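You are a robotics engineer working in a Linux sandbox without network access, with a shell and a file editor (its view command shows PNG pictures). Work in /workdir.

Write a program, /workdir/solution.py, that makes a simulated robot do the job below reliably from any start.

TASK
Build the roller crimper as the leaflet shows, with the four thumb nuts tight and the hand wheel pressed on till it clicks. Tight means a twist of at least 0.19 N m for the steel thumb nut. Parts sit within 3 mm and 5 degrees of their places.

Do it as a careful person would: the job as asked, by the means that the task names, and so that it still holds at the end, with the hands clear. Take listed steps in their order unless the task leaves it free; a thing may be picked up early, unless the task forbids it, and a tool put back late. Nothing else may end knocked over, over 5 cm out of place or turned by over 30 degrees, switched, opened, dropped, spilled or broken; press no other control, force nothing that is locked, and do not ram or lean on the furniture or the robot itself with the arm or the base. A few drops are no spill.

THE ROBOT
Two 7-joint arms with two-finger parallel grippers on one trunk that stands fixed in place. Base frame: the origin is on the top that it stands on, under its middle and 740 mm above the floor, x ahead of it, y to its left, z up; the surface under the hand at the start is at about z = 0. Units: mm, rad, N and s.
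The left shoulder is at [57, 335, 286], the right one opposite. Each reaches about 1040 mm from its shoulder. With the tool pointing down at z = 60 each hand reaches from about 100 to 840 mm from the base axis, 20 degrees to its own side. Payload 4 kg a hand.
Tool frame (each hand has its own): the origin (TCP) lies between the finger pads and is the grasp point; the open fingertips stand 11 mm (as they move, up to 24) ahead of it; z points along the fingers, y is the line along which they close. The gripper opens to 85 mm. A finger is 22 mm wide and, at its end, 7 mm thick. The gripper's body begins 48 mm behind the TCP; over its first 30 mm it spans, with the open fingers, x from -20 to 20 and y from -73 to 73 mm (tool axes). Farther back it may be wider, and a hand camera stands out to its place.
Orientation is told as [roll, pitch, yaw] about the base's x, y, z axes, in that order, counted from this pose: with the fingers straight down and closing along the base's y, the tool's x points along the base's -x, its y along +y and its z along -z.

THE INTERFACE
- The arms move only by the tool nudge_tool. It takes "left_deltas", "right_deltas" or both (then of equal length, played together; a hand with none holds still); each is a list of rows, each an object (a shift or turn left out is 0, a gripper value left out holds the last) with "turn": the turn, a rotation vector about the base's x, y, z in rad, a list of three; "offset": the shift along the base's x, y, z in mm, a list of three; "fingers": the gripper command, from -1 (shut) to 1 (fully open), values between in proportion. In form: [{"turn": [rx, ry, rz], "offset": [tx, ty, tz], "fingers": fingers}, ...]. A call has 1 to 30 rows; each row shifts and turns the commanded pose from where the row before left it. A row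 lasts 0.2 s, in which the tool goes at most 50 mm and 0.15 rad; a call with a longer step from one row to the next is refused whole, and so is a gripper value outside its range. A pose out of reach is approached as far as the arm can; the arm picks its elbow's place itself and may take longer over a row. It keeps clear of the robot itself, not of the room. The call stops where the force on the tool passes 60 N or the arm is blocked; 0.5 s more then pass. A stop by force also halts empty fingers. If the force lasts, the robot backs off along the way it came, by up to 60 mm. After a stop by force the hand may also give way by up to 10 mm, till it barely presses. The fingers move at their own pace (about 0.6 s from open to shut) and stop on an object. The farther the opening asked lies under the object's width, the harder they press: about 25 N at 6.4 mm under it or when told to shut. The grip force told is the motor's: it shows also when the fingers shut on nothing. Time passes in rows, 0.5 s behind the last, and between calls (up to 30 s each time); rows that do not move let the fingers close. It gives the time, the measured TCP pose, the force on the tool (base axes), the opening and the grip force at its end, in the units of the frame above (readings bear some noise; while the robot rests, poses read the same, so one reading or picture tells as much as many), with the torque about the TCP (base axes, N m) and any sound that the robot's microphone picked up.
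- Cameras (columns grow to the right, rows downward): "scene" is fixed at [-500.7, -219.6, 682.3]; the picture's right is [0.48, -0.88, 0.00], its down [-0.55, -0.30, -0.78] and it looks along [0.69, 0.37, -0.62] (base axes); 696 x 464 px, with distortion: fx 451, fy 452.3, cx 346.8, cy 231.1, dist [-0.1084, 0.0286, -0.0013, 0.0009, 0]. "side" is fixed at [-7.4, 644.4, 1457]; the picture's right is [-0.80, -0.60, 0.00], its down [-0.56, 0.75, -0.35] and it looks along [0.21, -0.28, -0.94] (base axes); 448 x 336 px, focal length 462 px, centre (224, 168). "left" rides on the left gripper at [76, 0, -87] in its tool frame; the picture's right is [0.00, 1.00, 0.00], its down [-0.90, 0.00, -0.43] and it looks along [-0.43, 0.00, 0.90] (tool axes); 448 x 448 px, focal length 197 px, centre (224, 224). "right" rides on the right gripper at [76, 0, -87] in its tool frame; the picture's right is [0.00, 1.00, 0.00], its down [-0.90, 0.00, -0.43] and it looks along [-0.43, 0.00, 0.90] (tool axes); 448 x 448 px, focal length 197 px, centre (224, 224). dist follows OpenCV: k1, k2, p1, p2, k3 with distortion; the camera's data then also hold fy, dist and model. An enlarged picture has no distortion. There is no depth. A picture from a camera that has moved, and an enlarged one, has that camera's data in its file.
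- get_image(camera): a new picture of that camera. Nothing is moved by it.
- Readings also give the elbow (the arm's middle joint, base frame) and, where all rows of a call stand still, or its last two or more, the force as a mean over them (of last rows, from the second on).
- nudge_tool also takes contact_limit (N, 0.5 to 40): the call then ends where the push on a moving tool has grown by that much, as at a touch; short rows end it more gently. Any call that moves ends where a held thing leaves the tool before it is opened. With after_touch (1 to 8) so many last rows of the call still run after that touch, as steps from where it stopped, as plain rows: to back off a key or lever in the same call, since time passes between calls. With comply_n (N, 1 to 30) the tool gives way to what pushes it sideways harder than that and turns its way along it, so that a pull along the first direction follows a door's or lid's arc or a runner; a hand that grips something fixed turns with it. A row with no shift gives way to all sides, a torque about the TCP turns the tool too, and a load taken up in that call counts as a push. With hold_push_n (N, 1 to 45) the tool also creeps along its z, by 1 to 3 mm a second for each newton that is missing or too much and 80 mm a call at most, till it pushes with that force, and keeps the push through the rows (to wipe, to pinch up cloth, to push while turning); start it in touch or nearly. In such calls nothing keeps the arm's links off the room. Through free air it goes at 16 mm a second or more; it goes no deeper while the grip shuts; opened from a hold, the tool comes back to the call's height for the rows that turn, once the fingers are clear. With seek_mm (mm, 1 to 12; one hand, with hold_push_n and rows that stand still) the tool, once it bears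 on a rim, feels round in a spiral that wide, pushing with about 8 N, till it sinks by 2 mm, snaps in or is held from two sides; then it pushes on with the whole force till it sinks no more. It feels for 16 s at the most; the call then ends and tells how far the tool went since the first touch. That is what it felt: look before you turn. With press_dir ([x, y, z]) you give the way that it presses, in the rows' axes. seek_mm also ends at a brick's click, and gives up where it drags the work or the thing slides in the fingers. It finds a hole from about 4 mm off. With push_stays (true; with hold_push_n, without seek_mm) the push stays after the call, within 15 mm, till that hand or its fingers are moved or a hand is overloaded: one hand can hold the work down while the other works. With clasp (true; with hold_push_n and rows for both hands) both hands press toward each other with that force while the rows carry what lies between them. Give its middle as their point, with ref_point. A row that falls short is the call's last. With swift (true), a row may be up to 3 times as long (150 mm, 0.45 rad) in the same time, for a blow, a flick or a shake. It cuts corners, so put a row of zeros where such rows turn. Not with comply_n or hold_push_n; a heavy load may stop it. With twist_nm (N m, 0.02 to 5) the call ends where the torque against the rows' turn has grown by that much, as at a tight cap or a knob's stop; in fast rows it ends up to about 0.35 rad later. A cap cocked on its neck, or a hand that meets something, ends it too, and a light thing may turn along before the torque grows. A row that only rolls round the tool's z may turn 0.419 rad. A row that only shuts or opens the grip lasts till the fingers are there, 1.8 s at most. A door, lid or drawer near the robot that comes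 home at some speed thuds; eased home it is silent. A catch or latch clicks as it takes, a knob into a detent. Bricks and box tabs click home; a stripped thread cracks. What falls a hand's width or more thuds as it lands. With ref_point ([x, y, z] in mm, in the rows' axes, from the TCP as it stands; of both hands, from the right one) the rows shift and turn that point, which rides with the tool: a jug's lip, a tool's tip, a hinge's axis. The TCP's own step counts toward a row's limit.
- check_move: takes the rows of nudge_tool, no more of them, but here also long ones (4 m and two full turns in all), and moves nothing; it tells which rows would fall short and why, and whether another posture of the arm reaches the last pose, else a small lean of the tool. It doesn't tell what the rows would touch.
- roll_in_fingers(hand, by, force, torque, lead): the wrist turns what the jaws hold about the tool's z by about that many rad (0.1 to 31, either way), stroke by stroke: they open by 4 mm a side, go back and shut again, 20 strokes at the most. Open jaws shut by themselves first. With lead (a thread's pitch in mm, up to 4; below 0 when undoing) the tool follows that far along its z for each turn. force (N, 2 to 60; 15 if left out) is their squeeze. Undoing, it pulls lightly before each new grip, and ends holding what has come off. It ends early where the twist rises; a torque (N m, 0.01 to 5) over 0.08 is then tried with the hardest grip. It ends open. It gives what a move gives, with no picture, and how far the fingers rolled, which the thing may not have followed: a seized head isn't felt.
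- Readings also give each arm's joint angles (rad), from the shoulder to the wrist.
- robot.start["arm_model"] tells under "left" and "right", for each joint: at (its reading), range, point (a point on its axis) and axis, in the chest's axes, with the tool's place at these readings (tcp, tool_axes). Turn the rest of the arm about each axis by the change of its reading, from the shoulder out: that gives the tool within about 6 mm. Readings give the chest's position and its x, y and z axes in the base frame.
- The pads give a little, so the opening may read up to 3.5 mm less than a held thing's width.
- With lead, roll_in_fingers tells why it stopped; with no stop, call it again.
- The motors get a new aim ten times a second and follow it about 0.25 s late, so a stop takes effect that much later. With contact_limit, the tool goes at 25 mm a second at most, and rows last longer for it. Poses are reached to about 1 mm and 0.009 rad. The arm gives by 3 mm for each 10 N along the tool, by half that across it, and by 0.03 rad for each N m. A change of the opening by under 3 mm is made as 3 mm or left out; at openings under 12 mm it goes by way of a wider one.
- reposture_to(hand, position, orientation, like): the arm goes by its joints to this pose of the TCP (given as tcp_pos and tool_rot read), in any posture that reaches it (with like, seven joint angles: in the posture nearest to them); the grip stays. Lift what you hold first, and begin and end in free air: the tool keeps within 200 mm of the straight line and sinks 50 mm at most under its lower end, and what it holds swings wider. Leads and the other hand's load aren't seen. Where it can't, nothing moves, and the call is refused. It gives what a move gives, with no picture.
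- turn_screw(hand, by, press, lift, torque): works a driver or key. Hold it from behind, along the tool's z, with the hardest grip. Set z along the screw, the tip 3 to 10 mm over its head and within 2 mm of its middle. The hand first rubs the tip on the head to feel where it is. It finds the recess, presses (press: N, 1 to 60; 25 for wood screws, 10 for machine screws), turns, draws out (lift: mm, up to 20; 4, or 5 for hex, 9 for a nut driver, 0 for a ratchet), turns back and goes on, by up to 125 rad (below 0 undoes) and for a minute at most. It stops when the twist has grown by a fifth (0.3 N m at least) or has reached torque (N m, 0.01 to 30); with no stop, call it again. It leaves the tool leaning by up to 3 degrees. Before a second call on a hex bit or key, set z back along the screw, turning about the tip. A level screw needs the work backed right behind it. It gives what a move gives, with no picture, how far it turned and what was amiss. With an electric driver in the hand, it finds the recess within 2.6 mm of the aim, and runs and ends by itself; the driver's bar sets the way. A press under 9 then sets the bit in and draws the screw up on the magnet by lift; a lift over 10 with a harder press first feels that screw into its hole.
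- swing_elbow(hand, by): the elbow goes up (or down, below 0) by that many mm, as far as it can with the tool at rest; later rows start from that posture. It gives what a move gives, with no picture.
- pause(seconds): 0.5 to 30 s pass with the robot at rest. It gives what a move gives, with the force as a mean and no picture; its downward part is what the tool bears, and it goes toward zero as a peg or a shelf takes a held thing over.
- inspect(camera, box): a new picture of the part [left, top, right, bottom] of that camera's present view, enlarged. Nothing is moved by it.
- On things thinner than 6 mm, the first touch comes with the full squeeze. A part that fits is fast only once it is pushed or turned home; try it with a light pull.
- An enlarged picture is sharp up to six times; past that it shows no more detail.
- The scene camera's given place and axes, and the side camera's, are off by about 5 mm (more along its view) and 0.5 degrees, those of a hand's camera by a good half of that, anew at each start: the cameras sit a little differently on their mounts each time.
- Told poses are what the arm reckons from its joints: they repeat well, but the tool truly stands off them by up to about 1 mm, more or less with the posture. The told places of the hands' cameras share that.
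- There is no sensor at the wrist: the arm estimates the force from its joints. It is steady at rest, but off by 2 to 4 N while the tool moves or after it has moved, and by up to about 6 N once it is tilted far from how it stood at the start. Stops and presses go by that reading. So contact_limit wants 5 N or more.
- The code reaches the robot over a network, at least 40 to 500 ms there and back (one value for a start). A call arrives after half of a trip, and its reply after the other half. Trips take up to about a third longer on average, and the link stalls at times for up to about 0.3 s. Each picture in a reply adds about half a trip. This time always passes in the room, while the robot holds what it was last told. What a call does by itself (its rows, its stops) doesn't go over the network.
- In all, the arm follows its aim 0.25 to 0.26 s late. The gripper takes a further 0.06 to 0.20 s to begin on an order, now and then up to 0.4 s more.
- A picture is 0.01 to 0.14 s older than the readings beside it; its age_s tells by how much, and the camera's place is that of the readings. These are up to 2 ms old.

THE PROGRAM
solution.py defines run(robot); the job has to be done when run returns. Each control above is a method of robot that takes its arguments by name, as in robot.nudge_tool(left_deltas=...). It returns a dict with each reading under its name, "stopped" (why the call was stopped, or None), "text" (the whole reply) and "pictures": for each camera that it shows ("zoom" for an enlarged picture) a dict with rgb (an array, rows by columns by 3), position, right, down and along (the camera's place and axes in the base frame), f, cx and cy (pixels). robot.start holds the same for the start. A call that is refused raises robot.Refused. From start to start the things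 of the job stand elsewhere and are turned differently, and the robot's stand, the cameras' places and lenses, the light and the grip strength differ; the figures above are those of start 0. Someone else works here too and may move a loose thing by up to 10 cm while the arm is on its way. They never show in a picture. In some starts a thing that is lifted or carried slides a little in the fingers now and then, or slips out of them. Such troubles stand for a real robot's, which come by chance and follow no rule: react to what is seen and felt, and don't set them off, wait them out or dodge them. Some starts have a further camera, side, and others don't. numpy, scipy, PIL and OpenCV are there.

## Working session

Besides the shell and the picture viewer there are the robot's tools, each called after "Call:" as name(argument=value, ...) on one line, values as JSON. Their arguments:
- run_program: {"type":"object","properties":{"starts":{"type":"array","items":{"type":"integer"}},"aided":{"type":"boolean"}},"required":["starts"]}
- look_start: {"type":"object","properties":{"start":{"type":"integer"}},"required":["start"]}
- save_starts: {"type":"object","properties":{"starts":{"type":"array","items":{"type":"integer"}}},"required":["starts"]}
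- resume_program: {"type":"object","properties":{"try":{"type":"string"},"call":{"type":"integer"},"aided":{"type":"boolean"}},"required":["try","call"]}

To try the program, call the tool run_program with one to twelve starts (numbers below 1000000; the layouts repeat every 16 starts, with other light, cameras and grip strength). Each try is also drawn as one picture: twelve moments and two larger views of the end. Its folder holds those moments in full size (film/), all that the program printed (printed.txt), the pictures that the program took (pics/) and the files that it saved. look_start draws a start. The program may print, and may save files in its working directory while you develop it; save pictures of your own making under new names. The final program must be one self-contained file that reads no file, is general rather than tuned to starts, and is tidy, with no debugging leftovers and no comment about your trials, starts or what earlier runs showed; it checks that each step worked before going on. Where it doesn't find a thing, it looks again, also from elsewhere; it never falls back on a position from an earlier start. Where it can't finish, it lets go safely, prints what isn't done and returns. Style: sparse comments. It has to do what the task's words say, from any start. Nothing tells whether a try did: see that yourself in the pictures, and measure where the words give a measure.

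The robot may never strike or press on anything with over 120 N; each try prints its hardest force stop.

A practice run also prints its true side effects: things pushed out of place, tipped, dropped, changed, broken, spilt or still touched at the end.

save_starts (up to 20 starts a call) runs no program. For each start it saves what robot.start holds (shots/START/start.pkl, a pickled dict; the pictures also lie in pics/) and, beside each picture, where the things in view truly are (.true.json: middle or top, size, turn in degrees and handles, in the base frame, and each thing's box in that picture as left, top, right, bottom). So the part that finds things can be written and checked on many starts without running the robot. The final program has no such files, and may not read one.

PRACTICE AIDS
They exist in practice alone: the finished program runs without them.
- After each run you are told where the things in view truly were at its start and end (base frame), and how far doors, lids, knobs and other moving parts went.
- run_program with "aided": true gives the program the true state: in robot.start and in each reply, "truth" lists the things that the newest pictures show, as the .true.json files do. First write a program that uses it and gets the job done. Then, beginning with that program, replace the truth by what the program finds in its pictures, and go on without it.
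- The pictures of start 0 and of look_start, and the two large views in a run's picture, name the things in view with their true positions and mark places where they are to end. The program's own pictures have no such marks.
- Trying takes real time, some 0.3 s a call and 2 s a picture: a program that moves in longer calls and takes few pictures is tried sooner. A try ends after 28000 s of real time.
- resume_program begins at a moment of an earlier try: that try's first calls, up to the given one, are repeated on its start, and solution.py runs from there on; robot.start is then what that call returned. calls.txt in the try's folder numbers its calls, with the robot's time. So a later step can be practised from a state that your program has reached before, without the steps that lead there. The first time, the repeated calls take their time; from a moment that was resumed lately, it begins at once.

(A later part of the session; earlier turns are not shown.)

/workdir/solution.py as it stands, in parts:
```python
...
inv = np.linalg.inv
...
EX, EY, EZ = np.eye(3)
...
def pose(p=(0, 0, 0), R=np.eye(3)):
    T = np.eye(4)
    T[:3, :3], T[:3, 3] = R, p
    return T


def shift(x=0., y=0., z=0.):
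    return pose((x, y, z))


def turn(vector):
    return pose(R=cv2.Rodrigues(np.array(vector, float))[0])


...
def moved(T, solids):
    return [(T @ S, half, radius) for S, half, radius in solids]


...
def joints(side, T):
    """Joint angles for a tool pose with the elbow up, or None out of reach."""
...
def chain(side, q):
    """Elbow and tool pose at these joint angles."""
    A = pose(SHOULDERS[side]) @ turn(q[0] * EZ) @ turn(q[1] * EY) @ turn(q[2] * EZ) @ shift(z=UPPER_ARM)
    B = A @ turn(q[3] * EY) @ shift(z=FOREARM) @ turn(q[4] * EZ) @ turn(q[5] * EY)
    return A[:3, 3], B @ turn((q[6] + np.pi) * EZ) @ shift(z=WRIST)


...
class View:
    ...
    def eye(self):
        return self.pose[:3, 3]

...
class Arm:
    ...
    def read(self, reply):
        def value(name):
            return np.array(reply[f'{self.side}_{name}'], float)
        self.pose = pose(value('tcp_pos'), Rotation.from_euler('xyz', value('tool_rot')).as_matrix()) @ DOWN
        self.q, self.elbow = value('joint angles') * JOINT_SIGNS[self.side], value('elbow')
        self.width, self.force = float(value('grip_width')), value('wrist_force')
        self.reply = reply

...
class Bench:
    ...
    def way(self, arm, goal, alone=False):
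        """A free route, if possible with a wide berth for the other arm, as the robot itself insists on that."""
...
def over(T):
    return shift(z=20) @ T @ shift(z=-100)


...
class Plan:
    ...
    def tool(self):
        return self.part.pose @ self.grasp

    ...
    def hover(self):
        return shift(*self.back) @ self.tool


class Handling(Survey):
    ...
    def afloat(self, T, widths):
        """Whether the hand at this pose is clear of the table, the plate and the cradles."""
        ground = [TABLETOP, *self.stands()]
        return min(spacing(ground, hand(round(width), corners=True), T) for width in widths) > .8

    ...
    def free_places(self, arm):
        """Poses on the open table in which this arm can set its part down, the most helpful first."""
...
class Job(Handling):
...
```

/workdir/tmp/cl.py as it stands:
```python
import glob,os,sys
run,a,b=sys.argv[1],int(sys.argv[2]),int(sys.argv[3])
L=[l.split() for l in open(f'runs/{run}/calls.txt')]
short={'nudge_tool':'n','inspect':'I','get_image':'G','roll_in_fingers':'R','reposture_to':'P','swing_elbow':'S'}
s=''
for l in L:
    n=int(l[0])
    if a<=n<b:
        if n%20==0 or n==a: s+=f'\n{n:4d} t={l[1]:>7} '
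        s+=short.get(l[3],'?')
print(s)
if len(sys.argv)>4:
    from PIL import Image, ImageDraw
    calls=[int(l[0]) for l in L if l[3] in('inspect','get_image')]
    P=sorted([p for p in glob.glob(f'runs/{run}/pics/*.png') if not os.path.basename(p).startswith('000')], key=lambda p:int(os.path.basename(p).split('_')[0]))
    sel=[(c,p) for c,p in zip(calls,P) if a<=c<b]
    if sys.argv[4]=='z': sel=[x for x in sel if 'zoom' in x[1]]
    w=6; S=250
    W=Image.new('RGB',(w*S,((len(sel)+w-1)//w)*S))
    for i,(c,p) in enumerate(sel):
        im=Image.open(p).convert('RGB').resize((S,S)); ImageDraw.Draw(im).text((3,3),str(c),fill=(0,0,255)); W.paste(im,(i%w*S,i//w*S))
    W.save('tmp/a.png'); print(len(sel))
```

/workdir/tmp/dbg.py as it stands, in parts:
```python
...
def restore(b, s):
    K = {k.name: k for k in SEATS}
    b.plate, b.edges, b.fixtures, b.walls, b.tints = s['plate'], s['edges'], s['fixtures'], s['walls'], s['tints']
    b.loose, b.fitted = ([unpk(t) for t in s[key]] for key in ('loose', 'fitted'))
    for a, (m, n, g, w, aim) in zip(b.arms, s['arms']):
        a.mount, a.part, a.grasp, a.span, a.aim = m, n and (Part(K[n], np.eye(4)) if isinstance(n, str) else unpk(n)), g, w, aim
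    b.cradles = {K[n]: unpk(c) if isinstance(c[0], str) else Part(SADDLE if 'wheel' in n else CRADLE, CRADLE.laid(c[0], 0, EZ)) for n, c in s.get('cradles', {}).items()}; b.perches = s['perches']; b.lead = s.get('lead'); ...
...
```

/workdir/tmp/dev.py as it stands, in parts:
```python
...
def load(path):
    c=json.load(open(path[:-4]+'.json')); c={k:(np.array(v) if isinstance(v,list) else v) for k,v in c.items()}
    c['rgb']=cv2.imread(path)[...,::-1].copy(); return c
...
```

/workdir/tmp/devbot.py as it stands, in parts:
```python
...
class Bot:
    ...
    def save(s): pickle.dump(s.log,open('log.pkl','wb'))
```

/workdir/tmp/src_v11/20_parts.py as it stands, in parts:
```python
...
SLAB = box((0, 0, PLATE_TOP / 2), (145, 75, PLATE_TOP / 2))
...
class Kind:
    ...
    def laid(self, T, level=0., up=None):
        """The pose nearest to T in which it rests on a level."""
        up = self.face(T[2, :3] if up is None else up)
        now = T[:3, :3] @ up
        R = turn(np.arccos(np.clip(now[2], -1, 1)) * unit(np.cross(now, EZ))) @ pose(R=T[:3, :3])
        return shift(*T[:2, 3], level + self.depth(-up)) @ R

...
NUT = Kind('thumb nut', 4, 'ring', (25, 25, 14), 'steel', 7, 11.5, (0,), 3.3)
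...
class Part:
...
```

Call:
run_program(starts=[412,413,414,415,416,417,418,419,422,424,425,426])

```text
start 412: the program ran to its end; ended at 1892 s after 536 calls; force stops 0; side effects: none; picture: runs/076_start412/film.png
truly, at the start (base frame, mm): lower bearing block middle [178.0, 109.0, 13.0], turned 24.0 degrees; lower bearing block middle [469.0, -39.0, 13.0], turned 65.0 degrees; plain roller middle [384.0, 353.0, 23.0], turned -92.0 degrees; double bearing block middle [462.0, -99.0, 15.0], turned -72.0 degrees; double bearing block middle [106.0, -133.0, 15.0], turned 77.0 degrees; drive roller middle [358.0, 405.0, 23.0], turned -90.0 degrees; bearing cap middle [607.0, -235.0, 14.0], turned 93.0 degrees; bearing cap middle [253.0, -207.0, 14.0], turned 140.0 degrees; spring bush middle [361.0, -196.0, 8.0], turned -178.0 degrees; spring bush middle [315.0, -321.0, 8.0], turned -160.0 degrees; spring bush middle [205.0, -283.0, 8.0], turned -130.0 degrees; spring bush middle [272.0, -53.0, 8.0], turned 156.0 degrees; feed table middle [450.0, 501.0, 20.0], turned 14.0 degrees; depth stop middle [261.0, 595.0, 26.0], turned -10.0 degrees; steel thumb nut middle [262.0, -296.0, 7.0], turned -124.0 degrees; steel thumb nut middle [198.0, 3.0, 7.0], turned -11.0 degrees
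truly, at the end (base frame, mm): lower bearing block middle [368.0, 27.0, 23.0], turned -90.0 degrees; lower bearing block middle [367.0, 273.0, 23.0], turned 90.0 degrees; plain roller middle [368.0, 150.0, 36.0], turned -180.0 degrees; double bearing block middle [368.0, 27.0, 51.0], turned -90.0 degrees; double bearing block middle [368.0, 273.0, 51.0], turned 90.0 degrees; drive roller middle [368.0, 140.0, 66.0], turned 180.0 degrees; bearing cap middle [368.0, 28.0, 80.0], turned 90.0 degrees; bearing cap middle [367.0, 272.0, 80.0], turned -90.0 degrees; spring bush middle [392.0, 272.0, 102.0], turned -124.0 degrees; spring bush middle [392.0, 28.0, 102.0], turned -130.0 degrees; spring bush middle [342.0, 272.0, 102.0], turned -119.0 degrees; spring bush middle [342.0, 28.0, 102.0], turned 164.0 degrees; feed table middle [313.0, 150.0, 30.0], turned -90.0 degrees; depth stop middle [412.0, 151.0, 36.0], turned -91.0 degrees; steel thumb nut middle [342.0, 28.0, 117.0], turned -128.0 degrees; steel thumb nut middle [343.0, 272.0, 117.0], turned 49.0 degrees
Trying again: the double bearing block could not be picked up where it lay.
Trying again: the thumb nut slipped out of the fingers.
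Trying again: the thumb nut slipped out of the fingers.
The roller crimper is built.

start 413: the program ran to its end; ended at 2010 s after 560 calls; force stops 0; side effects: none; picture: runs/076_start413/film.png
truly, at the start (base frame, mm): lower bearing block middle [165.0, 293.0, 13.0], turned 150.0 degrees; lower bearing block middle [233.0, 5.0, 13.0], turned -114.0 degrees; plain roller middle [333.0, 414.0, 23.0], turned -90.0 degrees; double bearing block middle [247.0, -178.0, 15.0], turned -146.0 degrees; double bearing block middle [181.0, 91.0, 15.0], turned -116.0 degrees; drive roller middle [249.0, 491.0, 23.0], turned -97.0 degrees; bearing cap middle [15.0, -109.0, 14.0], turned 58.0 degrees; bearing cap middle [95.0, -145.0, 14.0], turned -43.0 degrees; spring bush middle [367.0, -91.0, 8.0], turned 33.0 degrees; spring bush middle [353.0, -47.0, 8.0], turned -68.0 degrees; spring bush middle [421.0, 54.0, 8.0], turned 144.0 degrees; spring bush middle [382.0, -299.0, 8.0], turned 34.0 degrees; feed table middle [175.0, 572.0, 20.0], turned 178.0 degrees; depth stop middle [440.0, 626.0, 26.0], turned 161.0 degrees; steel thumb nut middle [414.0, -226.0, 7.0], turned -179.0 degrees; steel thumb nut middle [360.0, 1.0, 7.0], turned 117.0 degrees
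truly, at the end (base frame, mm): lower bearing block middle [317.0, 322.0, 23.0], turned -90.0 degrees; lower bearing block middle [318.0, 77.0, 23.0], turned -90.0 degrees; plain roller middle [318.0, 199.0, 36.0], turned -180.0 degrees; double bearing block middle [318.0, 77.0, 51.0], turned -90.0 degrees; double bearing block middle [317.0, 322.0, 51.0], turned -90.0 degrees; drive roller middle [317.0, 190.0, 66.0], turned -180.0 degrees; bearing cap middle [318.0, 77.0, 80.0], turned 90.0 degrees; bearing cap middle [318.0, 322.0, 80.0], turned -90.0 degrees; spring bush middle [292.0, 78.0, 102.0], turned 44.0 degrees; spring bush middle [342.0, 78.0, 102.0], turned -57.0 degrees; spring bush middle [342.0, 322.0, 102.0], turned -167.0 degrees; spring bush middle [292.0, 321.0, 102.0], turned 97.0 degrees; feed table middle [263.0, 200.0, 30.0], turned 90.0 degrees; depth stop middle [363.0, 200.0, 36.0], turned 90.0 degrees; steel thumb nut middle [342.0, 322.0, 117.0], turned -160.0 degrees; steel thumb nut middle [342.0, 78.0, 117.0], turned 93.0 degrees
Trying again: the lower bearing block could not be picked up where it lay.
Trying again: the plain roller slipped out of the fingers.
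Trying again: the spring bush slipped out of the fingers.
Trying again: the spring bush slipped out of the fingers.
The roller crimper is built.

start 414: the program ran to its end; ended at 2403 s after 561 calls; force stops 0; side effects: none; picture: runs/076_start414/film.png
truly, at the start (base frame, mm): lower bearing block middle [478.0, -264.0, 13.0], turned 94.0 degrees; lower bearing block middle [240.0, 184.0, 13.0], turned 102.0 degrees; plain roller middle [362.0, 361.0, 23.0], turned -91.0 degrees; double bearing block middle [399.0, -373.0, 15.0], turned 138.0 degrees; double bearing block middle [430.0, -200.0, 15.0], turned -81.0 degrees; drive roller middle [397.0, 425.0, 23.0], turned -88.0 degrees; bearing cap middle [533.0, -182.0, 14.0], turned -141.0 degrees; bearing cap middle [80.0, -220.0, 14.0], turned -2.0 degrees; spring bush middle [490.0, -91.0, 8.0], turned 90.0 degrees; spring bush middle [194.0, 119.0, 8.0], turned -30.0 degrees; spring bush middle [484.0, 222.0, 8.0], turned -18.0 degrees; spring bush middle [373.0, -112.0, 8.0], turned 121.0 degrees; feed table middle [394.0, 504.0, 20.0], turned -2.0 degrees; depth stop middle [219.0, 583.0, 26.0], turned 72.0 degrees; steel thumb nut middle [367.0, -38.0, 7.0], turned 104.0 degrees; steel thumb nut middle [316.0, -113.0, 7.0], turned 41.0 degrees
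truly, at the end (base frame, mm): lower bearing block middle [368.0, 27.0, 23.0], turned 90.0 degrees; lower bearing block middle [366.0, 272.0, 23.0], turned 90.0 degrees; plain roller middle [366.0, 150.0, 36.0], turned -179.0 degrees; double bearing block middle [365.0, 273.0, 51.0], turned 90.0 degrees; double bearing block middle [368.0, 27.0, 51.0], turned -90.0 degrees; drive roller middle [366.0, 139.0, 66.0], turned -180.0 degrees; bearing cap middle [368.0, 29.0, 80.0], turned -90.0 degrees; bearing cap middle [365.0, 272.0, 80.0], turned 91.0 degrees; spring bush middle [392.0, 29.0, 102.0], turned 102.0 degrees; spring bush middle [340.0, 272.0, 102.0], turned -41.0 degrees; spring bush middle [390.0, 272.0, 102.0], turned -7.0 degrees; spring bush middle [343.0, 28.0, 102.0], turned 152.0 degrees; feed table middle [313.0, 149.0, 30.0], turned -90.0 degrees; depth stop middle [412.0, 150.0, 36.0], turned -90.0 degrees; steel thumb nut middle [340.0, 272.0, 117.0], turned 137.0 degrees; steel thumb nut middle [390.0, 272.0, 117.0], turned 73.0 degrees
Trying again: the double bearing block could not be picked up where it lay.
Trying again: a thumb nut does not come tight.
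Trying again: the depth stop slipped out of the fingers.
The roller crimper is built.

start 415: the program ran to its end; ended at 1922 s after 514 calls; force stops 0; side effects: none; picture: runs/076_start415/film.png
truly, at the start (base frame, mm): lower bearing block middle [424.0, -125.0, 13.0], turned -82.0 degrees; lower bearing block middle [633.0, -90.0, 13.0], turned -93.0 degrees; plain roller middle [333.0, 334.0, 23.0], turned -91.0 degrees; double bearing block middle [516.0, -120.0, 15.0], turned 53.0 degrees; double bearing block middle [221.0, 154.0, 15.0], turned 2.0 degrees; drive roller middle [449.0, 439.0, 23.0], turned -89.0 degrees; bearing cap middle [431.0, -43.0, 14.0], turned -44.0 degrees; bearing cap middle [374.0, -303.0, 14.0], turned -104.0 degrees; spring bush middle [273.0, -33.0, 8.0], turned 166.0 degrees; spring bush middle [449.0, -202.0, 8.0], turned 74.0 degrees; spring bush middle [488.0, -29.0, 8.0], turned 165.0 degrees; spring bush middle [491.0, 77.0, 8.0], turned 159.0 degrees; feed table middle [380.0, 506.0, 20.0], turned 3.0 degrees; depth stop middle [473.0, 572.0, 26.0], turned 6.0 degrees; steel thumb nut middle [272.0, -167.0, 7.0], turned 37.0 degrees; steel thumb nut middle [138.0, 107.0, 7.0], turned -8.0 degrees
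truly, at the end (base frame, mm): lower bearing block middle [367.0, 28.0, 23.0], turned -90.0 degrees; lower bearing block middle [367.0, 273.0, 23.0], turned 90.0 degrees; plain roller middle [367.0, 151.0, 36.0], turned 0.0 degrees; double bearing block middle [368.0, 273.0, 51.0], turned 90.0 degrees; double bearing block middle [367.0, 28.0, 51.0], turned -90.0 degrees; drive roller middle [367.0, 139.0, 66.0], turned 180.0 degrees; bearing cap middle [366.0, 28.0, 80.0], turned -89.0 degrees; bearing cap middle [367.0, 272.0, 80.0], turned -90.0 degrees; spring bush middle [393.0, 272.0, 102.0], turned -143.0 degrees; spring bush middle [342.0, 273.0, 102.0], turned 126.0 degrees; spring bush middle [391.0, 28.0, 102.0], turned 155.0 degrees; spring bush middle [341.0, 29.0, 102.0], turned 167.0 degrees; feed table middle [312.0, 150.0, 30.0], turned -91.0 degrees; depth stop middle [412.0, 150.0, 36.0], turned -90.0 degrees; steel thumb nut middle [392.0, 272.0, 117.0], turned 62.0 degrees; steel thumb nut middle [342.0, 272.0, 117.0], turned -40.0 degrees
Trying again: the bearing cap slipped out of the fingers.
The roller crimper is built.

start 416: the program ran to its end; ended at 1976 s after 502 calls; force stops 0; side effects: none; picture: runs/076_start416/film.png
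truly, at the start (base frame, mm): lower bearing block middle [84.0, 67.0, 13.0], turned 91.0 degrees; lower bearing block middle [289.0, -310.0, 13.0], turned -86.0 degrees; plain roller middle [482.0, 266.0, 23.0], turned -135.0 degrees; double bearing block middle [210.0, -29.0, 15.0], turned -49.0 degrees; double bearing block middle [181.0, 153.0, 15.0], turned 70.0 degrees; drive roller middle [585.0, 280.0, 23.0], turned -133.0 degrees; bearing cap middle [484.0, 67.0, 14.0], turned 143.0 degrees; bearing cap middle [56.0, -150.0, 14.0], turned -1.0 degrees; spring bush middle [22.0, 163.0, 8.0], turned -7.0 degrees; spring bush middle [37.0, -245.0, 8.0], turned 126.0 degrees; spring bush middle [-53.0, -183.0, 8.0], turned -48.0 degrees; spring bush middle [95.0, -37.0, 8.0], turned -28.0 degrees; feed table middle [475.0, 500.0, 20.0], turned -133.0 degrees; depth stop middle [732.0, 396.0, 26.0], turned 54.0 degrees; steel thumb nut middle [-96.0, 0.0, 7.0], turned -41.0 degrees; steel thumb nut middle [-72.0, 105.0, 7.0], turned -161.0 degrees
truly, at the end (base frame, mm): lower bearing block middle [453.0, 215.0, 23.0], turned -135.0 degrees; lower bearing block middle [279.0, 43.0, 23.0], turned 45.0 degrees; plain roller middle [366.0, 129.0, 36.0], turned -45.0 degrees; double bearing block middle [279.0, 42.0, 51.0], turned 45.0 degrees; double bearing block middle [453.0, 215.0, 51.0], turned 45.0 degrees; drive roller middle [359.0, 121.0, 66.0], turned 135.0 degrees; bearing cap middle [452.0, 215.0, 80.0], turned -135.0 degrees; bearing cap middle [280.0, 42.0, 80.0], turned 45.0 degrees; spring bush middle [470.0, 197.0, 102.0], turned -122.0 degrees; spring bush middle [297.0, 25.0, 102.0], turned 37.0 degrees; spring bush middle [262.0, 60.0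, 102.0], turned -43.0 degrees; feed table middle [328.0, 167.0, 30.0], turned -135.0 degrees; depth stop middle [398.0, 97.0, 36.0], turned 45.0 degrees; steel thumb nut middle [297.0, 25.0, 117.0], turned 157.0 degrees; steel thumb nut middle [470.0, 197.0, 117.0], turned -8.0 degrees; steel thumb nut middle [262.0, 60.0, 117.0], turned -111.0 degrees
The roller crimper is built.

start 417: the program ran to its end; ended at 1936 s after 475 calls; force stops 0; side effects: none; picture: runs/076_start417/film.png
truly, at the start (base frame, mm): lower bearing block middle [493.0, 192.0, 13.0], turned -171.0 degrees; lower bearing block middle [487.0, -26.0, 13.0], turned -2.0 degrees; plain roller middle [364.0, 346.0, 23.0], turned -86.0 degrees; double bearing block middle [160.0, -135.0, 15.0], turned 165.0 degrees; double bearing block middle [173.0, 96.0, 15.0], turned 105.0 degrees; drive roller middle [432.0, 420.0, 23.0], turned -87.0 degrees; bearing cap middle [95.0, -236.0, 14.0], turned 163.0 degrees; bearing cap middle [412.0, -176.0, 14.0], turned 1.0 degrees; spring bush middle [410.0, -81.0, 8.0], turned 32.0 degrees; spring bush middle [221.0, -267.0, 8.0], turned 122.0 degrees; spring bush middle [491.0, 61.0, 8.0], turned 50.0 degrees; spring bush middle [508.0, -356.0, 8.0], turned 9.0 degrees; feed table middle [349.0, 525.0, 20.0], turned 179.0 degrees; depth stop middle [487.0, 658.0, 26.0], turned 18.0 degrees; steel thumb nut middle [310.0, -255.0, 7.0], turned 159.0 degrees; steel thumb nut middle [432.0, -382.0, 7.0], turned -37.0 degrees
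truly, at the end (base frame, mm): lower bearing block middle [369.0, 273.0, 23.0], turned 90.0 degrees; lower bearing block middle [367.0, 28.0, 23.0], turned -90.0 degrees; plain roller middle [368.0, 151.0, 36.0], turned 180.0 degrees; double bearing block middle [368.0, 273.0, 51.0], turned -90.0 degrees; double bearing block middle [367.0, 28.0, 51.0], turned 90.0 degrees; drive roller middle [367.0, 141.0, 66.0], turned 180.0 degrees; bearing cap middle [367.0, 28.0, 80.0], turned 90.0 degrees; bearing cap middle [368.0, 272.0, 80.0], turned 90.0 degrees; spring bush middle [393.0, 28.0, 102.0], turned 40.0 degrees; spring bush middle [342.0, 272.0, 102.0], turned -165.0 degrees; spring bush middle [393.0, 272.0, 102.0], turned 79.0 degrees; spring bush middle [342.0, 28.0, 102.0], turned 59.0 degrees; feed table middle [313.0, 150.0, 30.0], turned 90.0 degrees; depth stop middle [413.0, 151.0, 36.0], turned -90.0 degrees; steel thumb nut middle [393.0, 272.0, 117.0], turned -177.0 degrees; steel thumb nut middle [343.0, 28.0, 117.0], turned 13.0 degrees
Trying again: the spring bush could not be picked up where it lay.
The roller crimper is built.

start 418: the program ran to its end; ended at 1643 s after 454 calls; force stops 0; side effects: none; picture: runs/076_start418/film.png
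truly, at the start (base frame, mm): lower bearing block middle [180.0, -86.0, 13.0], turned -49.0 degrees; lower bearing block middle [494.0, -191.0, 13.0], turned -61.0 degrees; plain roller middle [296.0, 334.0, 23.0], turned -86.0 degrees; double bearing block middle [242.0, -327.0, 15.0], turned 70.0 degrees; double bearing block middle [486.0, -20.0, 15.0], turned -151.0 degrees; drive roller middle [380.0, 420.0, 23.0], turned -87.0 degrees; bearing cap middle [352.0, -284.0, 14.0], turned 62.0 degrees; bearing cap middle [543.0, -265.0, 14.0], turned -32.0 degrees; spring bush middle [437.0, -122.0, 8.0], turned -145.0 degrees; spring bush middle [230.0, 49.0, 8.0], turned 64.0 degrees; spring bush middle [484.0, -134.0, 8.0], turned -153.0 degrees; spring bush middle [196.0, -177.0, 8.0], turned 37.0 degrees; feed table middle [366.0, 491.0, 20.0], turned -1.0 degrees; depth stop middle [383.0, 648.0, 26.0], turned -70.0 degrees; steel thumb nut middle [111.0, -170.0, 7.0], turned 0.0 degrees; steel thumb nut middle [246.0, -103.0, 7.0], turned 30.0 degrees
truly, at the end (base frame, mm): lower bearing block middle [368.0, 28.0, 23.0], turned 90.0 degrees; lower bearing block middle [367.0, 272.0, 23.0], turned -90.0 degrees; plain roller middle [368.0, 148.0, 36.0], turned 0.0 degrees; double bearing block middle [367.0, 28.0, 51.0], turned 90.0 degrees; double bearing block middle [368.0, 273.0, 51.0], turned -90.0 degrees; drive roller middle [367.0, 140.0, 66.0], turned -180.0 degrees; bearing cap middle [368.0, 272.0, 80.0], turned 90.0 degrees; bearing cap middle [368.0, 28.0, 80.0], turned -90.0 degrees; spring bush middle [342.0, 272.0, 102.0], turned -114.0 degrees; spring bush middle [392.0, 273.0, 102.0], turned 113.0 degrees; spring bush middle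 [393.0, 28.0, 102.0], turned -144.0 degrees; spring bush middle [343.0, 28.0, 102.0], turned 67.0 degrees; feed table middle [314.0, 150.0, 30.0], turned -90.0 degrees; depth stop middle [413.0, 150.0, 36.0], turned 90.0 degrees; steel thumb nut middle [342.0, 272.0, 117.0], turned -44.0 degrees; steel thumb nut middle [392.0, 272.0, 117.0], turned 51.0 degrees
The roller crimper is built.

start 419: the program ran to its end; ended at 699 s after 324 calls; force stops 0; side effects: none; picture: runs/076_start419/film.png
truly, at the start (base frame, mm): lower bearing block middle [163.0, -280.0, 13.0], turned 25.0 degrees; lower bearing block middle [113.0, -30.0, 13.0], turned -93.0 degrees; plain roller middle [266.0, 344.0, 23.0], turned -98.0 degrees; double bearing block middle [105.0, 144.0, 15.0], turned -138.0 degrees; double bearing block middle [386.0, -286.0, 15.0], turned -32.0 degrees; drive roller middle [318.0, 417.0, 23.0], turned -93.0 degrees; bearing cap middle [133.0, -181.0, 14.0], turned -69.0 degrees; bearing cap middle [544.0, -116.0, 14.0], turned -123.0 degrees; spring bush middle [291.0, -79.0, 8.0], turned 105.0 degrees; spring bush middle [245.0, -69.0, 8.0], turned -33.0 degrees; spring bush middle [60.0, -260.0, 8.0], turned -76.0 degrees; spring bush middle [460.0, -164.0, 8.0], turned 16.0 degrees; feed table middle [211.0, 633.0, 20.0], turned -177.0 degrees; depth stop middle [113.0, 496.0, 26.0], turned -2.0 degrees; steel thumb nut middle [36.0, -177.0, 7.0], turned 112.0 degrees; steel thumb nut middle [342.0, -65.0, 7.0], turned -98.0 degrees
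truly, at the end (base frame, mm): lower bearing block middle [269.0, 273.0, 23.0], turned -90.0 degrees; lower bearing block middle [269.0, 27.0, 23.0], turned -90.0 degrees; plain roller middle [269.0, 151.0, 35.0], turned 180.0 degrees; double bearing block middle [269.0, 273.0, 51.0], turned 90.0 degrees; double bearing block middle [268.0, 27.0, 51.0], turned -90.0 degrees; drive roller middle [269.0, 140.0, 65.0], turned 180.0 degrees; bearing cap middle [268.0, 27.0, 80.0], turned -90.0 degrees; bearing cap middle [268.0, 272.0, 80.0], turned 90.0 degrees; spring bush middle [293.0, 28.0, 102.0], turned 114.0 degrees; spring bush middle [243.0, 272.0, 102.0], turned -2.0 degrees; spring bush middle [299.0, 255.0, 17.0], turned 9.0 degrees; spring bush middle [243.0, 28.0, 102.0], turned 9.0 degrees; feed table middle [211.0, 633.0, 20.0], turned -177.0 degrees; depth stop middle [113.0, 496.0, 26.0], turned -2.0 degrees; steel thumb nut middle [36.0, -177.0, 7.0], turned 112.0 degrees; steel thumb nut middle [342.0, -65.0, 7.0], turned -98.0 degrees
Trying again: the spring bush slipped out of the fingers.
Trying again: the spring bush is out of reach.
Trying again: the spring bush is out of reach.
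Trying again: the spring bush is out of reach.
Trying again: the spring bush is out of reach.
Stopped: the spring bush could not be fitted. Not fitted: spring bush, thumb nut, hand wheel, feed table, depth stop.

start 422: the program ran to its end; ended at 1106 s after 444 calls; force stops 0; side effects: none; picture: runs/076_start422/film.png
truly, at the start (base frame, mm): lower bearing block middle [92.0, 139.0, 13.0], turned -82.0 degrees; lower bearing block middle [185.0, 238.0, 13.0], turned 39.0 degrees; plain roller middle [479.0, 305.0, 23.0], turned -137.0 degrees; double bearing block middle [106.0, -172.0, 15.0], turned 96.0 degrees; double bearing block middle [158.0, -44.0, 15.0], turned 130.0 degrees; drive roller middle [597.0, 274.0, 23.0], turned -139.0 degrees; bearing cap middle [-118.0, -45.0, 14.0], turned 31.0 degrees; bearing cap middle [301.0, -257.0, 14.0], turned 67.0 degrees; spring bush middle [275.0, -31.0, 8.0], turned -99.0 degrees; spring bush middle [252.0, -288.0, 8.0], turned -41.0 degrees; spring bush middle [255.0, -199.0, 8.0], turned -140.0 degrees; spring bush middle [372.0, -19.0, 8.0], turned -81.0 degrees; feed table middle [591.0, 371.0, 20.0], turned -42.0 degrees; depth stop middle [724.0, 399.0, 26.0], turned -107.0 degrees; steel thumb nut middle [4.0, 173.0, 7.0], turned 156.0 degrees; steel thumb nut middle [83.0, -92.0, 7.0], turned -174.0 degrees
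truly, at the end (base frame, mm): lower bearing block middle [279.0, 42.0, 23.0], turned 45.0 degrees; lower bearing block middle [453.0, 215.0, 23.0], turned -135.0 degrees; plain roller middle [366.0, 129.0, 35.0], turned -45.0 degrees; double bearing block middle [453.0, 215.0, 51.0], turned 45.0 degrees; double bearing block middle [280.0, 42.0, 51.0], turned -135.0 degrees; drive roller middle [360.0, 123.0, 65.0], turned 135.0 degrees; bearing cap middle [453.0, 215.0, 80.0], turned 45.0 degrees; bearing cap middle [280.0, 43.0, 80.0], turned 45.0 degrees; spring bush middle [434.0, 233.0, 102.0], turned -53.0 degrees; spring bush middle [297.0, 25.0, 102.0], turned -18.0 degrees; spring bush middle [262.0, 60.0, 102.0], turned -117.0 degrees; spring bush middle [470.0, 197.0, 102.0], turned -56.0 degrees; feed table middle [591.0, 371.0, 20.0], turned -42.0 degrees; depth stop middle [724.0, 399.0, 26.0], turned -107.0 degrees; steel thumb nut middle [4.0, 173.0, 7.0], turned 156.0 degrees; steel thumb nut middle [83.0, -92.0, 7.0], turned -174.0 degrees
Trying again: the bearing cap could not be picked up where it lay.
Trying again: the bearing cap slipped out of the fingers.
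Trying again: the thumb nut slipped out of the fingers.
Trying again: the thumb nut could not be picked up where it lay.
Trying again: the thumb nut could not be picked up where it lay.
Trying again: the thumb nut slipped out of the fingers.
Trying again: there is no place to put the thumb nut down.
Trying again: there is no place to put the thumb nut down.
Trying again: there is no place to put the thumb nut down.
Trying again: there is no place to put the thumb nut down.
Trying again: there is no place to put the thumb nut down.
Trying again: there is no place to put the thumb nut down.
Trying again: there is no place to put the thumb nut down.
Trying again: there is no place to put the thumb nut down.
Trying again: there is no place to put the thumb nut down.
Trying again: there is no place to put the thumb nut down.
Trying again: there is no place to put the thumb nut down.
Trying again: there is no place to put the thumb nut down.
Trying again: there is no place to put the thumb nut down.
Trying again: there is no place to put the thumb nut down.
Trying again: there is no place to put the thumb nut down.
Trying again: there is no place to put the thumb nut down.
Trying again: there is no place to put the thumb nut down.
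Trying again: there is no place to put the thumb nut down.
Trying again: there is no place to put the thumb nut down.
Trying again: there is no place to put the thumb nut down.
Trying again: there is no place to put the thumb nut down.
Trying again: there is no place to put the thumb nut down.
Trying again: there is no place to put the thumb nut down.
Trying again: there is no place to put the thumb nut down.
Trying again: there is no place to put the thumb nut down.
Trying again: there is no place to put the thumb nut down.
Trying again: there is no place to put the thumb nut down.
Trying again: there is no place to put the thumb nut down.
Trying again: there is no place to put the thumb nut down.
Stopped: the thumb nut could not be fitted. Not fitted: thumb nut, hand wheel, feed table, depth stop.
While finishing: there is no place to put the thumb nut down.

start 424: the program ran to its end; ended at 2205 s after 703 calls; force stops 0; side effects: none; picture: runs/076_start424/film.png
truly, at the start (base frame, mm): lower bearing block middle [82.0, -123.0, 13.0], turned -118.0 degrees; lower bearing block middle [340.0, -191.0, 13.0], turned 153.0 degrees; plain roller middle [209.0, 98.0, 23.0], turned -83.0 degrees; double bearing block middle [156.0, -601.0, 15.0], turned -85.0 degrees; double bearing block middle [318.0, -322.0, 15.0], turned -133.0 degrees; drive roller middle [261.0, 190.0, 23.0], turned -93.0 degrees; bearing cap middle [428.0, -576.0, 14.0], turned -82.0 degrees; bearing cap middle [326.0, -508.0, 14.0], turned 31.0 degrees; spring bush middle [388.0, -345.0, 8.0], turned -14.0 degrees; spring bush middle [97.0, -534.0, 8.0], turned -24.0 degrees; spring bush middle [-66.0, -371.0, 8.0], turned -91.0 degrees; spring bush middle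 [358.0, -427.0, 8.0], turned 16.0 degrees; feed table middle [224.0, 258.0, 20.0], turned -179.0 degrees; depth stop middle [201.0, 392.0, 26.0], turned -178.0 degrees; steel thumb nut middle [160.0, -421.0, 7.0], turned -138.0 degrees; steel thumb nut middle [96.0, -247.0, 7.0], turned -127.0 degrees
truly, at the end (base frame, mm): lower bearing block middle [218.0, -223.0, 23.0], turned -90.0 degrees; lower bearing block middle [218.0, 23.0, 23.0], turned -90.0 degrees; plain roller middle [219.0, -100.0, 36.0], turned 0.0 degrees; double bearing block middle [218.0, -223.0, 51.0], turned -90.0 degrees; double bearing block middle [219.0, 23.0, 51.0], turned -90.0 degrees; drive roller middle [218.0, -110.0, 66.0], turned 180.0 degrees; bearing cap middle [219.0, -222.0, 80.0], turned -90.0 degrees; bearing cap middle [219.0, 22.0, 80.0], turned 90.0 degrees; spring bush middle [243.0, 22.0, 102.0], turned -24.0 degrees; spring bush middle [243.0, -222.0, 102.0], turned 87.0 degrees; spring bush middle [194.0, -222.0, 102.0], turned 80.0 degrees; spring bush middle [193.0, 22.0, 102.0], turned 104.0 degrees; feed table middle [164.0, -100.0, 30.0], turned -90.0 degrees; depth stop middle [263.0, -100.0, 36.0], turned 90.0 degrees; steel thumb nut middle [193.0, -222.0, 117.0], turned -5.0 degrees; steel thumb nut middle [243.0, -222.0, 117.0], turned 12.0 degrees
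Trying again: the bearing cap slipped out of the fingers.
Trying again: the thumb nut slipped out of the fingers.
Trying again: the thumb nut slipped out of the fingers.
Trying again: the thumb nut needs a new look.
Trying again: the thumb nut could not be picked up where it lay.
Trying again: the thumb nut slipped out of the fingers.
Trying again: the hand wheel could not be picked up where it lay.
The roller crimper is built.

start 425: the program ran to its end; ended at 2029 s after 568 calls; force stops 0; side effects: none; picture: runs/076_start425/film.png
truly, at the start (base frame, mm): lower bearing block middle [297.0, -382.0, 13.0], turned -154.0 degrees; lower bearing block middle [445.0, -266.0, 13.0], turned -140.0 degrees; plain roller middle [288.0, 351.0, 23.0], turned -94.0 degrees; double bearing block middle [219.0, 12.0, 15.0], turned -104.0 degrees; double bearing block middle [484.0, 77.0, 15.0], turned 164.0 degrees; drive roller middle [388.0, 421.0, 23.0], turned -90.0 degrees; bearing cap middle [192.0, -219.0, 14.0], turned -8.0 degrees; bearing cap middle [313.0, -169.0, 14.0], turned 117.0 degrees; spring bush middle [341.0, -100.0, 8.0], turned 47.0 degrees; spring bush middle [291.0, -78.0, 8.0], turned -3.0 degrees; spring bush middle [627.0, -204.0, 8.0], turned -126.0 degrees; spring bush middle [388.0, -344.0, 8.0], turned -166.0 degrees; feed table middle [495.0, 480.0, 20.0], turned -4.0 degrees; depth stop middle [522.0, 601.0, 26.0], turned 6.0 degrees; steel thumb nut middle [164.0, -322.0, 7.0], turned 81.0 degrees; steel thumb nut middle [336.0, -39.0, 7.0], turned 159.0 degrees
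truly, at the end (base frame, mm): lower bearing block middle [367.0, 272.0, 23.0], turned 90.0 degrees; lower bearing block middle [369.0, 27.0, 23.0], turned -90.0 degrees; plain roller middle [368.0, 149.0, 36.0], turned -180.0 degrees; double bearing block middle [367.0, 272.0, 51.0], turned -90.0 degrees; double bearing block middle [368.0, 27.0, 51.0], turned 90.0 degrees; drive roller middle [368.0, 140.0, 66.0], turned -180.0 degrees; bearing cap middle [367.0, 272.0, 80.0], turned 90.0 degrees; bearing cap middle [368.0, 28.0, 80.0], turned 90.0 degrees; spring bush middle [393.0, 28.0, 102.0], turned 61.0 degrees; spring bush middle [392.0, 272.0, 102.0], turned 75.0 degrees; spring bush middle [342.0, 271.0, 102.0], turned -51.0 degrees; spring bush middle [343.0, 27.0, 102.0], turned -115.0 degrees; feed table middle [314.0, 150.0, 30.0], turned -90.0 degrees; depth stop middle [413.0, 150.0, 36.0], turned -90.0 degrees; steel thumb nut middle [393.0, 28.0, 117.0], turned 0.0 degrees; steel thumb nut middle [343.0, 272.0, 117.0], turned 160.0 degrees
Trying again: the lower bearing block could not be picked up where it lay.
Trying again: the lower bearing block slipped out of the fingers.
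Trying again: the double bearing block slipped out of the fingers.
Trying again: the spring bush slipped out of the fingers.
The roller crimper is built.

start 426: the program ran to its end; ended at 1880 s after 459 calls; force stops 0; side effects: none; picture: runs/076_start426/film.png
truly, at the start (base frame, mm): lower bearing block middle [185.0, 181.0, 13.0], turned 119.0 degrees; lower bearing block middle [404.0, -240.0, 13.0], turned 18.0 degrees; plain roller middle [350.0, 344.0, 23.0], turned -82.0 degrees; double bearing block middle [68.0, -112.0, 15.0], turned -109.0 degrees; double bearing block middle [606.0, -113.0, 15.0], turned -105.0 degrees; drive roller middle [416.0, 428.0, 23.0], turned -95.0 degrees; bearing cap middle [428.0, -125.0, 14.0], turned 177.0 degrees; bearing cap middle [472.0, -11.0, 14.0], turned -11.0 degrees; spring bush middle [451.0, -235.0, 8.0], turned -1.0 degrees; spring bush middle [229.0, -288.0, 8.0], turned 97.0 degrees; spring bush middle [502.0, -289.0, 8.0], turned -161.0 degrees; spring bush middle [366.0, -52.0, 8.0], turned -102.0 degrees; feed table middle [280.0, 514.0, 20.0], turned -14.0 degrees; depth stop middle [200.0, 624.0, 26.0], turned -6.0 degrees; steel thumb nut middle [563.0, -171.0, 7.0], turned 88.0 degrees; steel thumb nut middle [238.0, -32.0, 7.0], turned 151.0 degrees
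truly, at the end (base frame, mm): lower bearing block middle [367.0, 27.0, 23.0], turned 90.0 degrees; lower bearing block middle [368.0, 273.0, 23.0], turned 90.0 degrees; plain roller middle [368.0, 152.0, 36.0], turned 180.0 degrees; double bearing block middle [368.0, 273.0, 51.0], turned -90.0 degrees; double bearing block middle [368.0, 27.0, 51.0], turned 90.0 degrees; drive roller middle [368.0, 140.0, 66.0], turned -180.0 degrees; bearing cap middle [368.0, 272.0, 80.0], turned -90.0 degrees; bearing cap middle [368.0, 28.0, 80.0], turned -90.0 degrees; spring bush middle [342.0, 272.0, 102.0], turned 43.0 degrees; spring bush middle [392.0, 272.0, 102.0], turned 166.0 degrees; spring bush middle [393.0, 28.0, 102.0], turned -110.0 degrees; spring bush middle [343.0, 28.0, 102.0], turned -94.0 degrees; feed table middle [314.0, 149.0, 30.0], turned -90.0 degrees; depth stop middle [413.0, 150.0, 36.0], turned -90.0 degrees; steel thumb nut middle [343.0, 272.0, 117.0], turned 117.0 degrees; steel thumb nut middle [343.0, 28.0, 117.0], turned 119.0 degrees
The roller crimper is built.
```

```bash
cd /workdir; python3 tmp/cl.py 076_start422 408 445 z; tail -n 14 runs/076_start422/calls.txt | awk '{printf "%s:%s:%s ", $1,$2,substr($4,1,1)}'; echo; for f in $(ls runs/076_start422/pics/*.json | sort -t/ -k4 -n | tail -3); do cat $f; echo; done; python3 - <<'EOF'
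from PIL import Image
a=Image.open('tmp/a.png'); f=Image.open('runs/076_start422/film.png').convert('RGB').crop((0,600,1280,1000))
W=Image.new('RGB',(1500,a.height+400)); W.paste(a,(0,0)); W.paste(f,(0,a.height)); W.save('tmp/a.png')
EOF
```

```text
 408 t=  965.2 GInGInnnInnn
 420 t= 1013.9 nnnGSnGInGInGInInnnn
 440 t= 1078.4 nnnnn
7
431:1042.9:n 432:1043.1:g 433:1043.6:i 434:1069.6:n 435:1069.9:i 436:1071.3:n 437:1074.5:n 438:1075.8:n 439:1076.8:n 440:1078.4:n 441:1100.3:n 442:1101.5:n 443:1102.9:n 444:1106.2:n 
{"position": [242.9, -95.2, 211.0], "right": [-0.5021, -0.8647, -0.0018], "down": [-0.7816, 0.4529, 0.4289], "along": [-0.3701, 0.2169, -0.9034], "f": 196.6, "cx": 224.0, "cy": 224.0, "age_s": 0.035}
{"position": [243.0, -95.1, 211.2], "right": [-0.502, -0.8648, -0.0015], "down": [-0.7816, 0.453, 0.4288], "along": [-0.3702, 0.2165, -0.9034], "f": 907.9, "cx": 692.8, "cy": 411.1, "age_s": 0.042}
{"position": [165.9, -66.7, 176.1], "right": [-0.6919, 0.722, -0.0003], "down": [0.5308, 0.5089, 0.6777], "along": [0.4894, 0.4688, -0.7353], "f": 1158.8, "cx": 218.1, "cy": 318.3, "age_s": 0.045}
```

View /workdir/tmp/a.png

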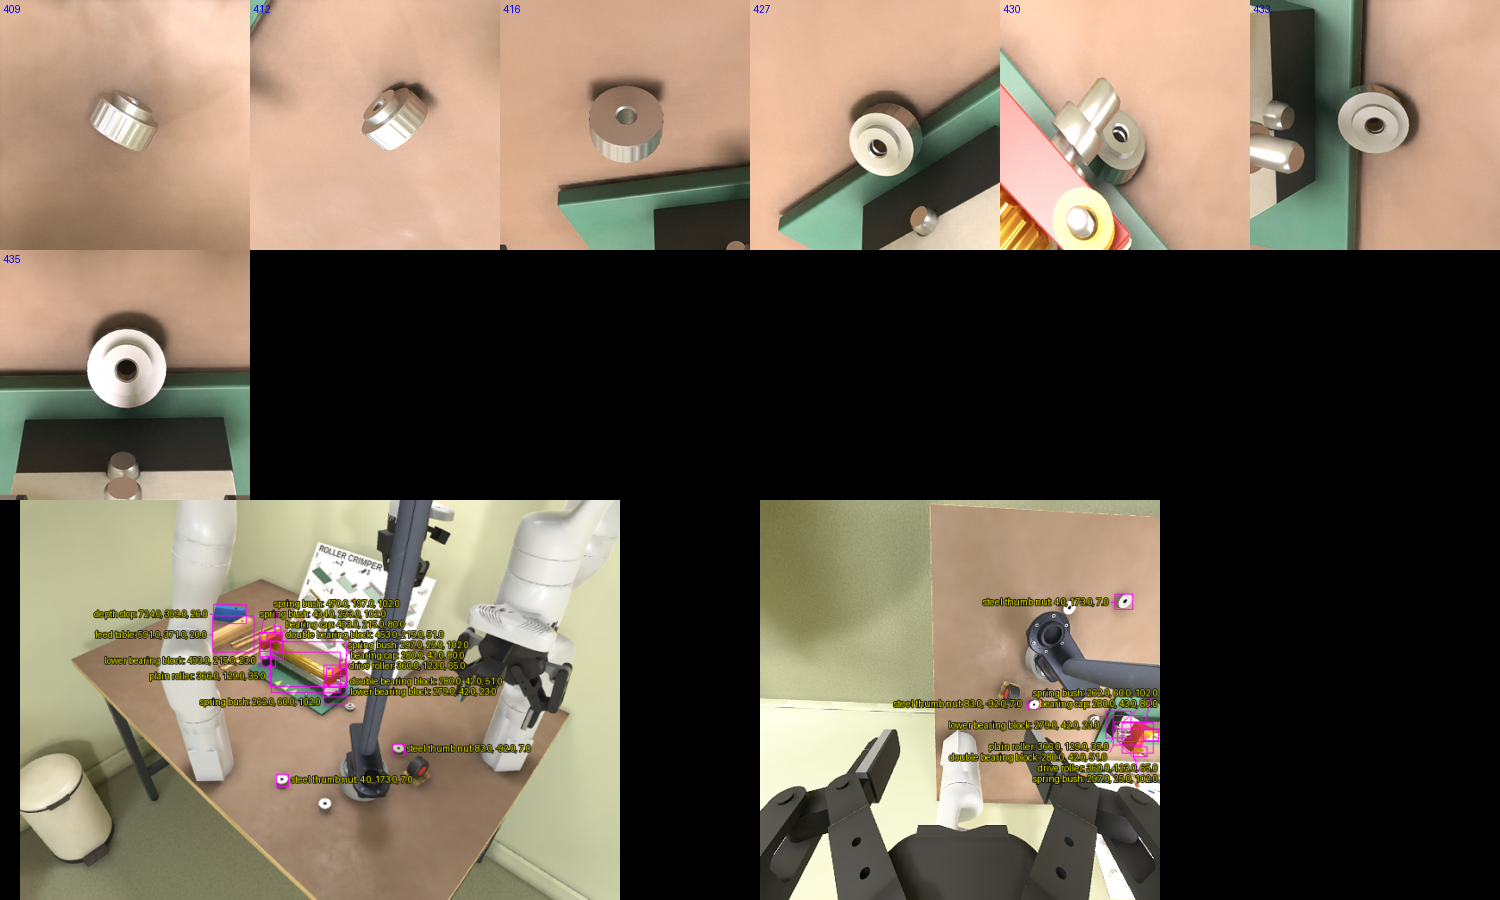

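```bash
cd /workdir && ./build.sh tmp/dbg.py >/dev/null; cp solution.py tmp/dev.py; cp tmp/final_v2.py solution.py; sed -n '/^def closing_lines/,$p' src/20_parts.py; grep -n "## thumb" runs/071_start278/log.txt | head -1; cat > tmp/t38.py <<'EOF'
import time; exec(open('tmp/dev.py').read())
class R:
    Refused=Exception
    start=pickle.load(open('shots/6/start.pkl','rb'))
S=pickle.load(open('runs/071_start278/states.pkl','rb'))
k=int([l for l in open('runs/071_start278/log.txt') if l.startswith('## thumb')][0].split()[4])
for tilt in (.25,.33,.4):
    b=Job(R); restore(b,S[k])
    for a in b.arms: a.pose=a.aim; a.elbow=chain(a.side,joints(a.side,a.aim))[0]
    c=inv(b.plate)@np.array([250,6,0,1]); 
    part=Part(NUT,b.plate@shift(moved(np.eye(4),[SLAB])[0][1][0]+SLAB[0][0,3]+2,c[1],12)@turn(tilt*EY)@turn(np.pi*EX)); part.askew=True
    b.loose.append(part); b.tried=[]
    plan=b.plan(part); arm=plan.arm; print(arm.side,plan.use,plan.cost,part.pose[:3,3],plan.hover[:3,3],plan.tool[:3,2],plan.grasp[:3,3],plan.grasp[:3,2])
    b.loose.remove(part); arm.part,arm.span,arm.grasp=part,plan.span,inv(plan.grasp); arm.pose=arm.aim=plan.hover; arm.width=plan.span
    places=list(itertools.islice(b.free_places(arm),6)); print(len(places),[bool(b.way(arm,over(p@inv(arm.grasp)),alone=True)) for p in places[:3]])
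    T=NUT.laid(np.eye(4),0,-EZ); print('afloat',[b.afloat(shift(0,300,z)@T@inv(arm.grasp),[arm.span]) for z in (0,1.5,3,5)])
EOF
python3 tmp/t38.py
```

```text
def closing_lines(kind, up):
    """Directions in the part's frame along which the fingers could close on it."""
    if kind.form == 'bar':
        lines = [*np.eye(3), *-np.eye(3)]
    else:
        along = abs(up @ kind.axis)
        side = unit(np.cross(up, kind.axis)) if along < .99 else EY
        count = 24 if along > .7 else 2
        lines = [carry(turn(2 * np.pi * i / count * kind.axis), side) for i in range(count)] + [kind.axis, -kind.axis]
    return [y for y in lines if kind.depth(y) < 36 and abs(y @ up) < .72]


PADS = grid((-10, -7, -3.5, 0, 3.5, 7, 10), (-.5, .5), np.arange(-33, -2, 3))


def pinches(kind, tip, width):
    """Whether both pads bear on the part, with the fingertips at this pose in its frame."""
    gaps = distance(kind.solids(), carry(tip, PADS * [1, width, 1])).reshape(7, 2, -1)
    return gaps.min() > -1 and (gaps[1:-1].min((0, 2)) < .5).all()


def grasps(part):
    """Ways to hold a part: (tool pose in its frame, width, cost, whether it serves to lift, turn or drag it)."""
    kind, up = part.kind, part.pose[2, :3]
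    for y in closing_lines(kind, up):
        z = unit(up - y * (y @ up))
        x = np.cross(y, z)
        frame, options = pose(R=np.column_stack([x, y, z])), []
        long = bool(kind.size[0] > 60 and abs(x[0]) > .5)
        end = kind.half[0] + (13 if kind.form == 'roller' else -12)
        for along in [0, 6, -6, 12, -12] + [24, -24] * long + [end, -end] * (long and kind.size[0] > 100):
            centre = along * (EX if long else x)
            width, top = 2 * kind.depth(y, centre * long), kind.depth(z, centre * long)
            low = -3 if part.askew else max(top - (kind.bite if part.upright else 22), 2.5 - top)
            for tilt, level in itertools.product(TILTS, {low, max(low, -3), max(low, top - 7)}):
                s, c = np.sin(tilt), np.cos(tilt)
                tip = pose(centre) @ frame @ shift(-16 * s * c, 0, level + 11 * abs(s))
                cost = 3 * abs(tilt) + .25 * (level - low) + min(abs(along) * (.2 if long else .4), 15)
                options.append((tip, tilt, width, cost, 'drag' if abs(along) > 40 else 'lift'))
        for tilt in (.82, .97, 1.12, -.6, -.75):
            side, s, c = np.sign(tilt), np.sin(abs(tilt)), np.cos(tilt)
            if not part.askew and kind.turns(side * x) < kind.turns(up):
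                tip = shift(side * (11 * c - min(kind.depth(x) - 2, 12)), 0, 11 * s - min(kind.depth(z) - 2, 12))
                options.append((frame @ tip, tilt, 2 * kind.depth(y), 3 * min(abs(tilt - .9), abs(tilt + .7)), 'turn'))
        for tip, tilt, width, cost, use in options:
            tip = tip @ DOWN @ turn(tilt * EY)
            if pinches(kind, tip, width):
                yield tip @ shift(z=-fingertip(width)), width, cost + 2 * (width > 60) + 4 * abs(y @ up), use


def rough_grasps(part):
    """Leaning grasps, good enough to drag a part that lies close against something."""
    kind, body = part.kind, np.vstack([hull_points(solid) for solid in part.solids()])
    if kind.form == 'ring' and not part.upright and part.pose[2, 3] < 15:
        for yaw, tilt, back in itertools.product(np.arange(24) * np.pi / 12, (.45, -.45), (0, 3)):
            tip = shift(*part.pose[:2, 3]) @ turn(yaw * EZ) @ shift(back * np.sign(tilt), 0, 6.5)
            width = np.ptp(body @ tip[:3, 1])
            yield inv(part.pose) @ tip @ DOWN @ turn(tilt * EY) @ shift(z=-fingertip(width)), width, 15 + back, 'drag'
    if kind.form == 'bar' and not part.askew and abs(part.pose[2, 0]) < .5:
        top, heading = body[:, 2].max(), np.arctan2(part.pose[1, 0], part.pose[0, 0])
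        for yaw, along, roll, tilt in itertools.product((0, np.pi), (-1, 0, 1), (.2, -.2, .35, -.35, .5, -.5),
                                                        (0, .3, -.3)):
            tip = shift(*part.pose[:2, 3], top - 8) @ turn((heading + yaw) * EZ) @ shift(along * (kind.half[0] - 12))
            across, extra = np.ptp(body @ tip[:3, 1]), 8 * np.sin(roll)
            width = across * np.cos(roll) + abs(extra)
            tip = tip @ turn(roll * EX) @ shift(y=extra / 2) @ DOWN @ turn(tilt * EY)
            yield inv(part.pose) @ tip @ shift(z=-fingertip(width)), width, 13 + 10 * abs(roll) + 3 * abs(tilt), 'drag'
149:## thumb nut call 262 t 622.2
left lift 11.133284732294733 [264.89  20.81  12.  ] [237.79  -6.15 117.27] [ 0.28  0.27 -0.92] [ -2.31   0.   -23.43] [-0.15  0.    0.99]
0 []
afloat [np.False_, np.False_, np.False_, np.False_]
left lift 11.133284732294701 [264.89  20.81  12.  ] [237.79  -6.15 117.27] [ 0.28  0.27 -0.92] [ -4.18   0.   -23.17] [-0.07  0.    1.  ]
0 []
afloat [np.False_, np.False_, np.False_, np.False_]
left lift 11.133284732294722 [264.89  20.81  12.  ] [237.79  -6.15 117.27] [ 0.28  0.27 -0.92] [ -5.79   0.   -22.82] [0. 0. 1.]
0 []
afloat [np.False_, np.False_, np.False_, np.False_]
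```

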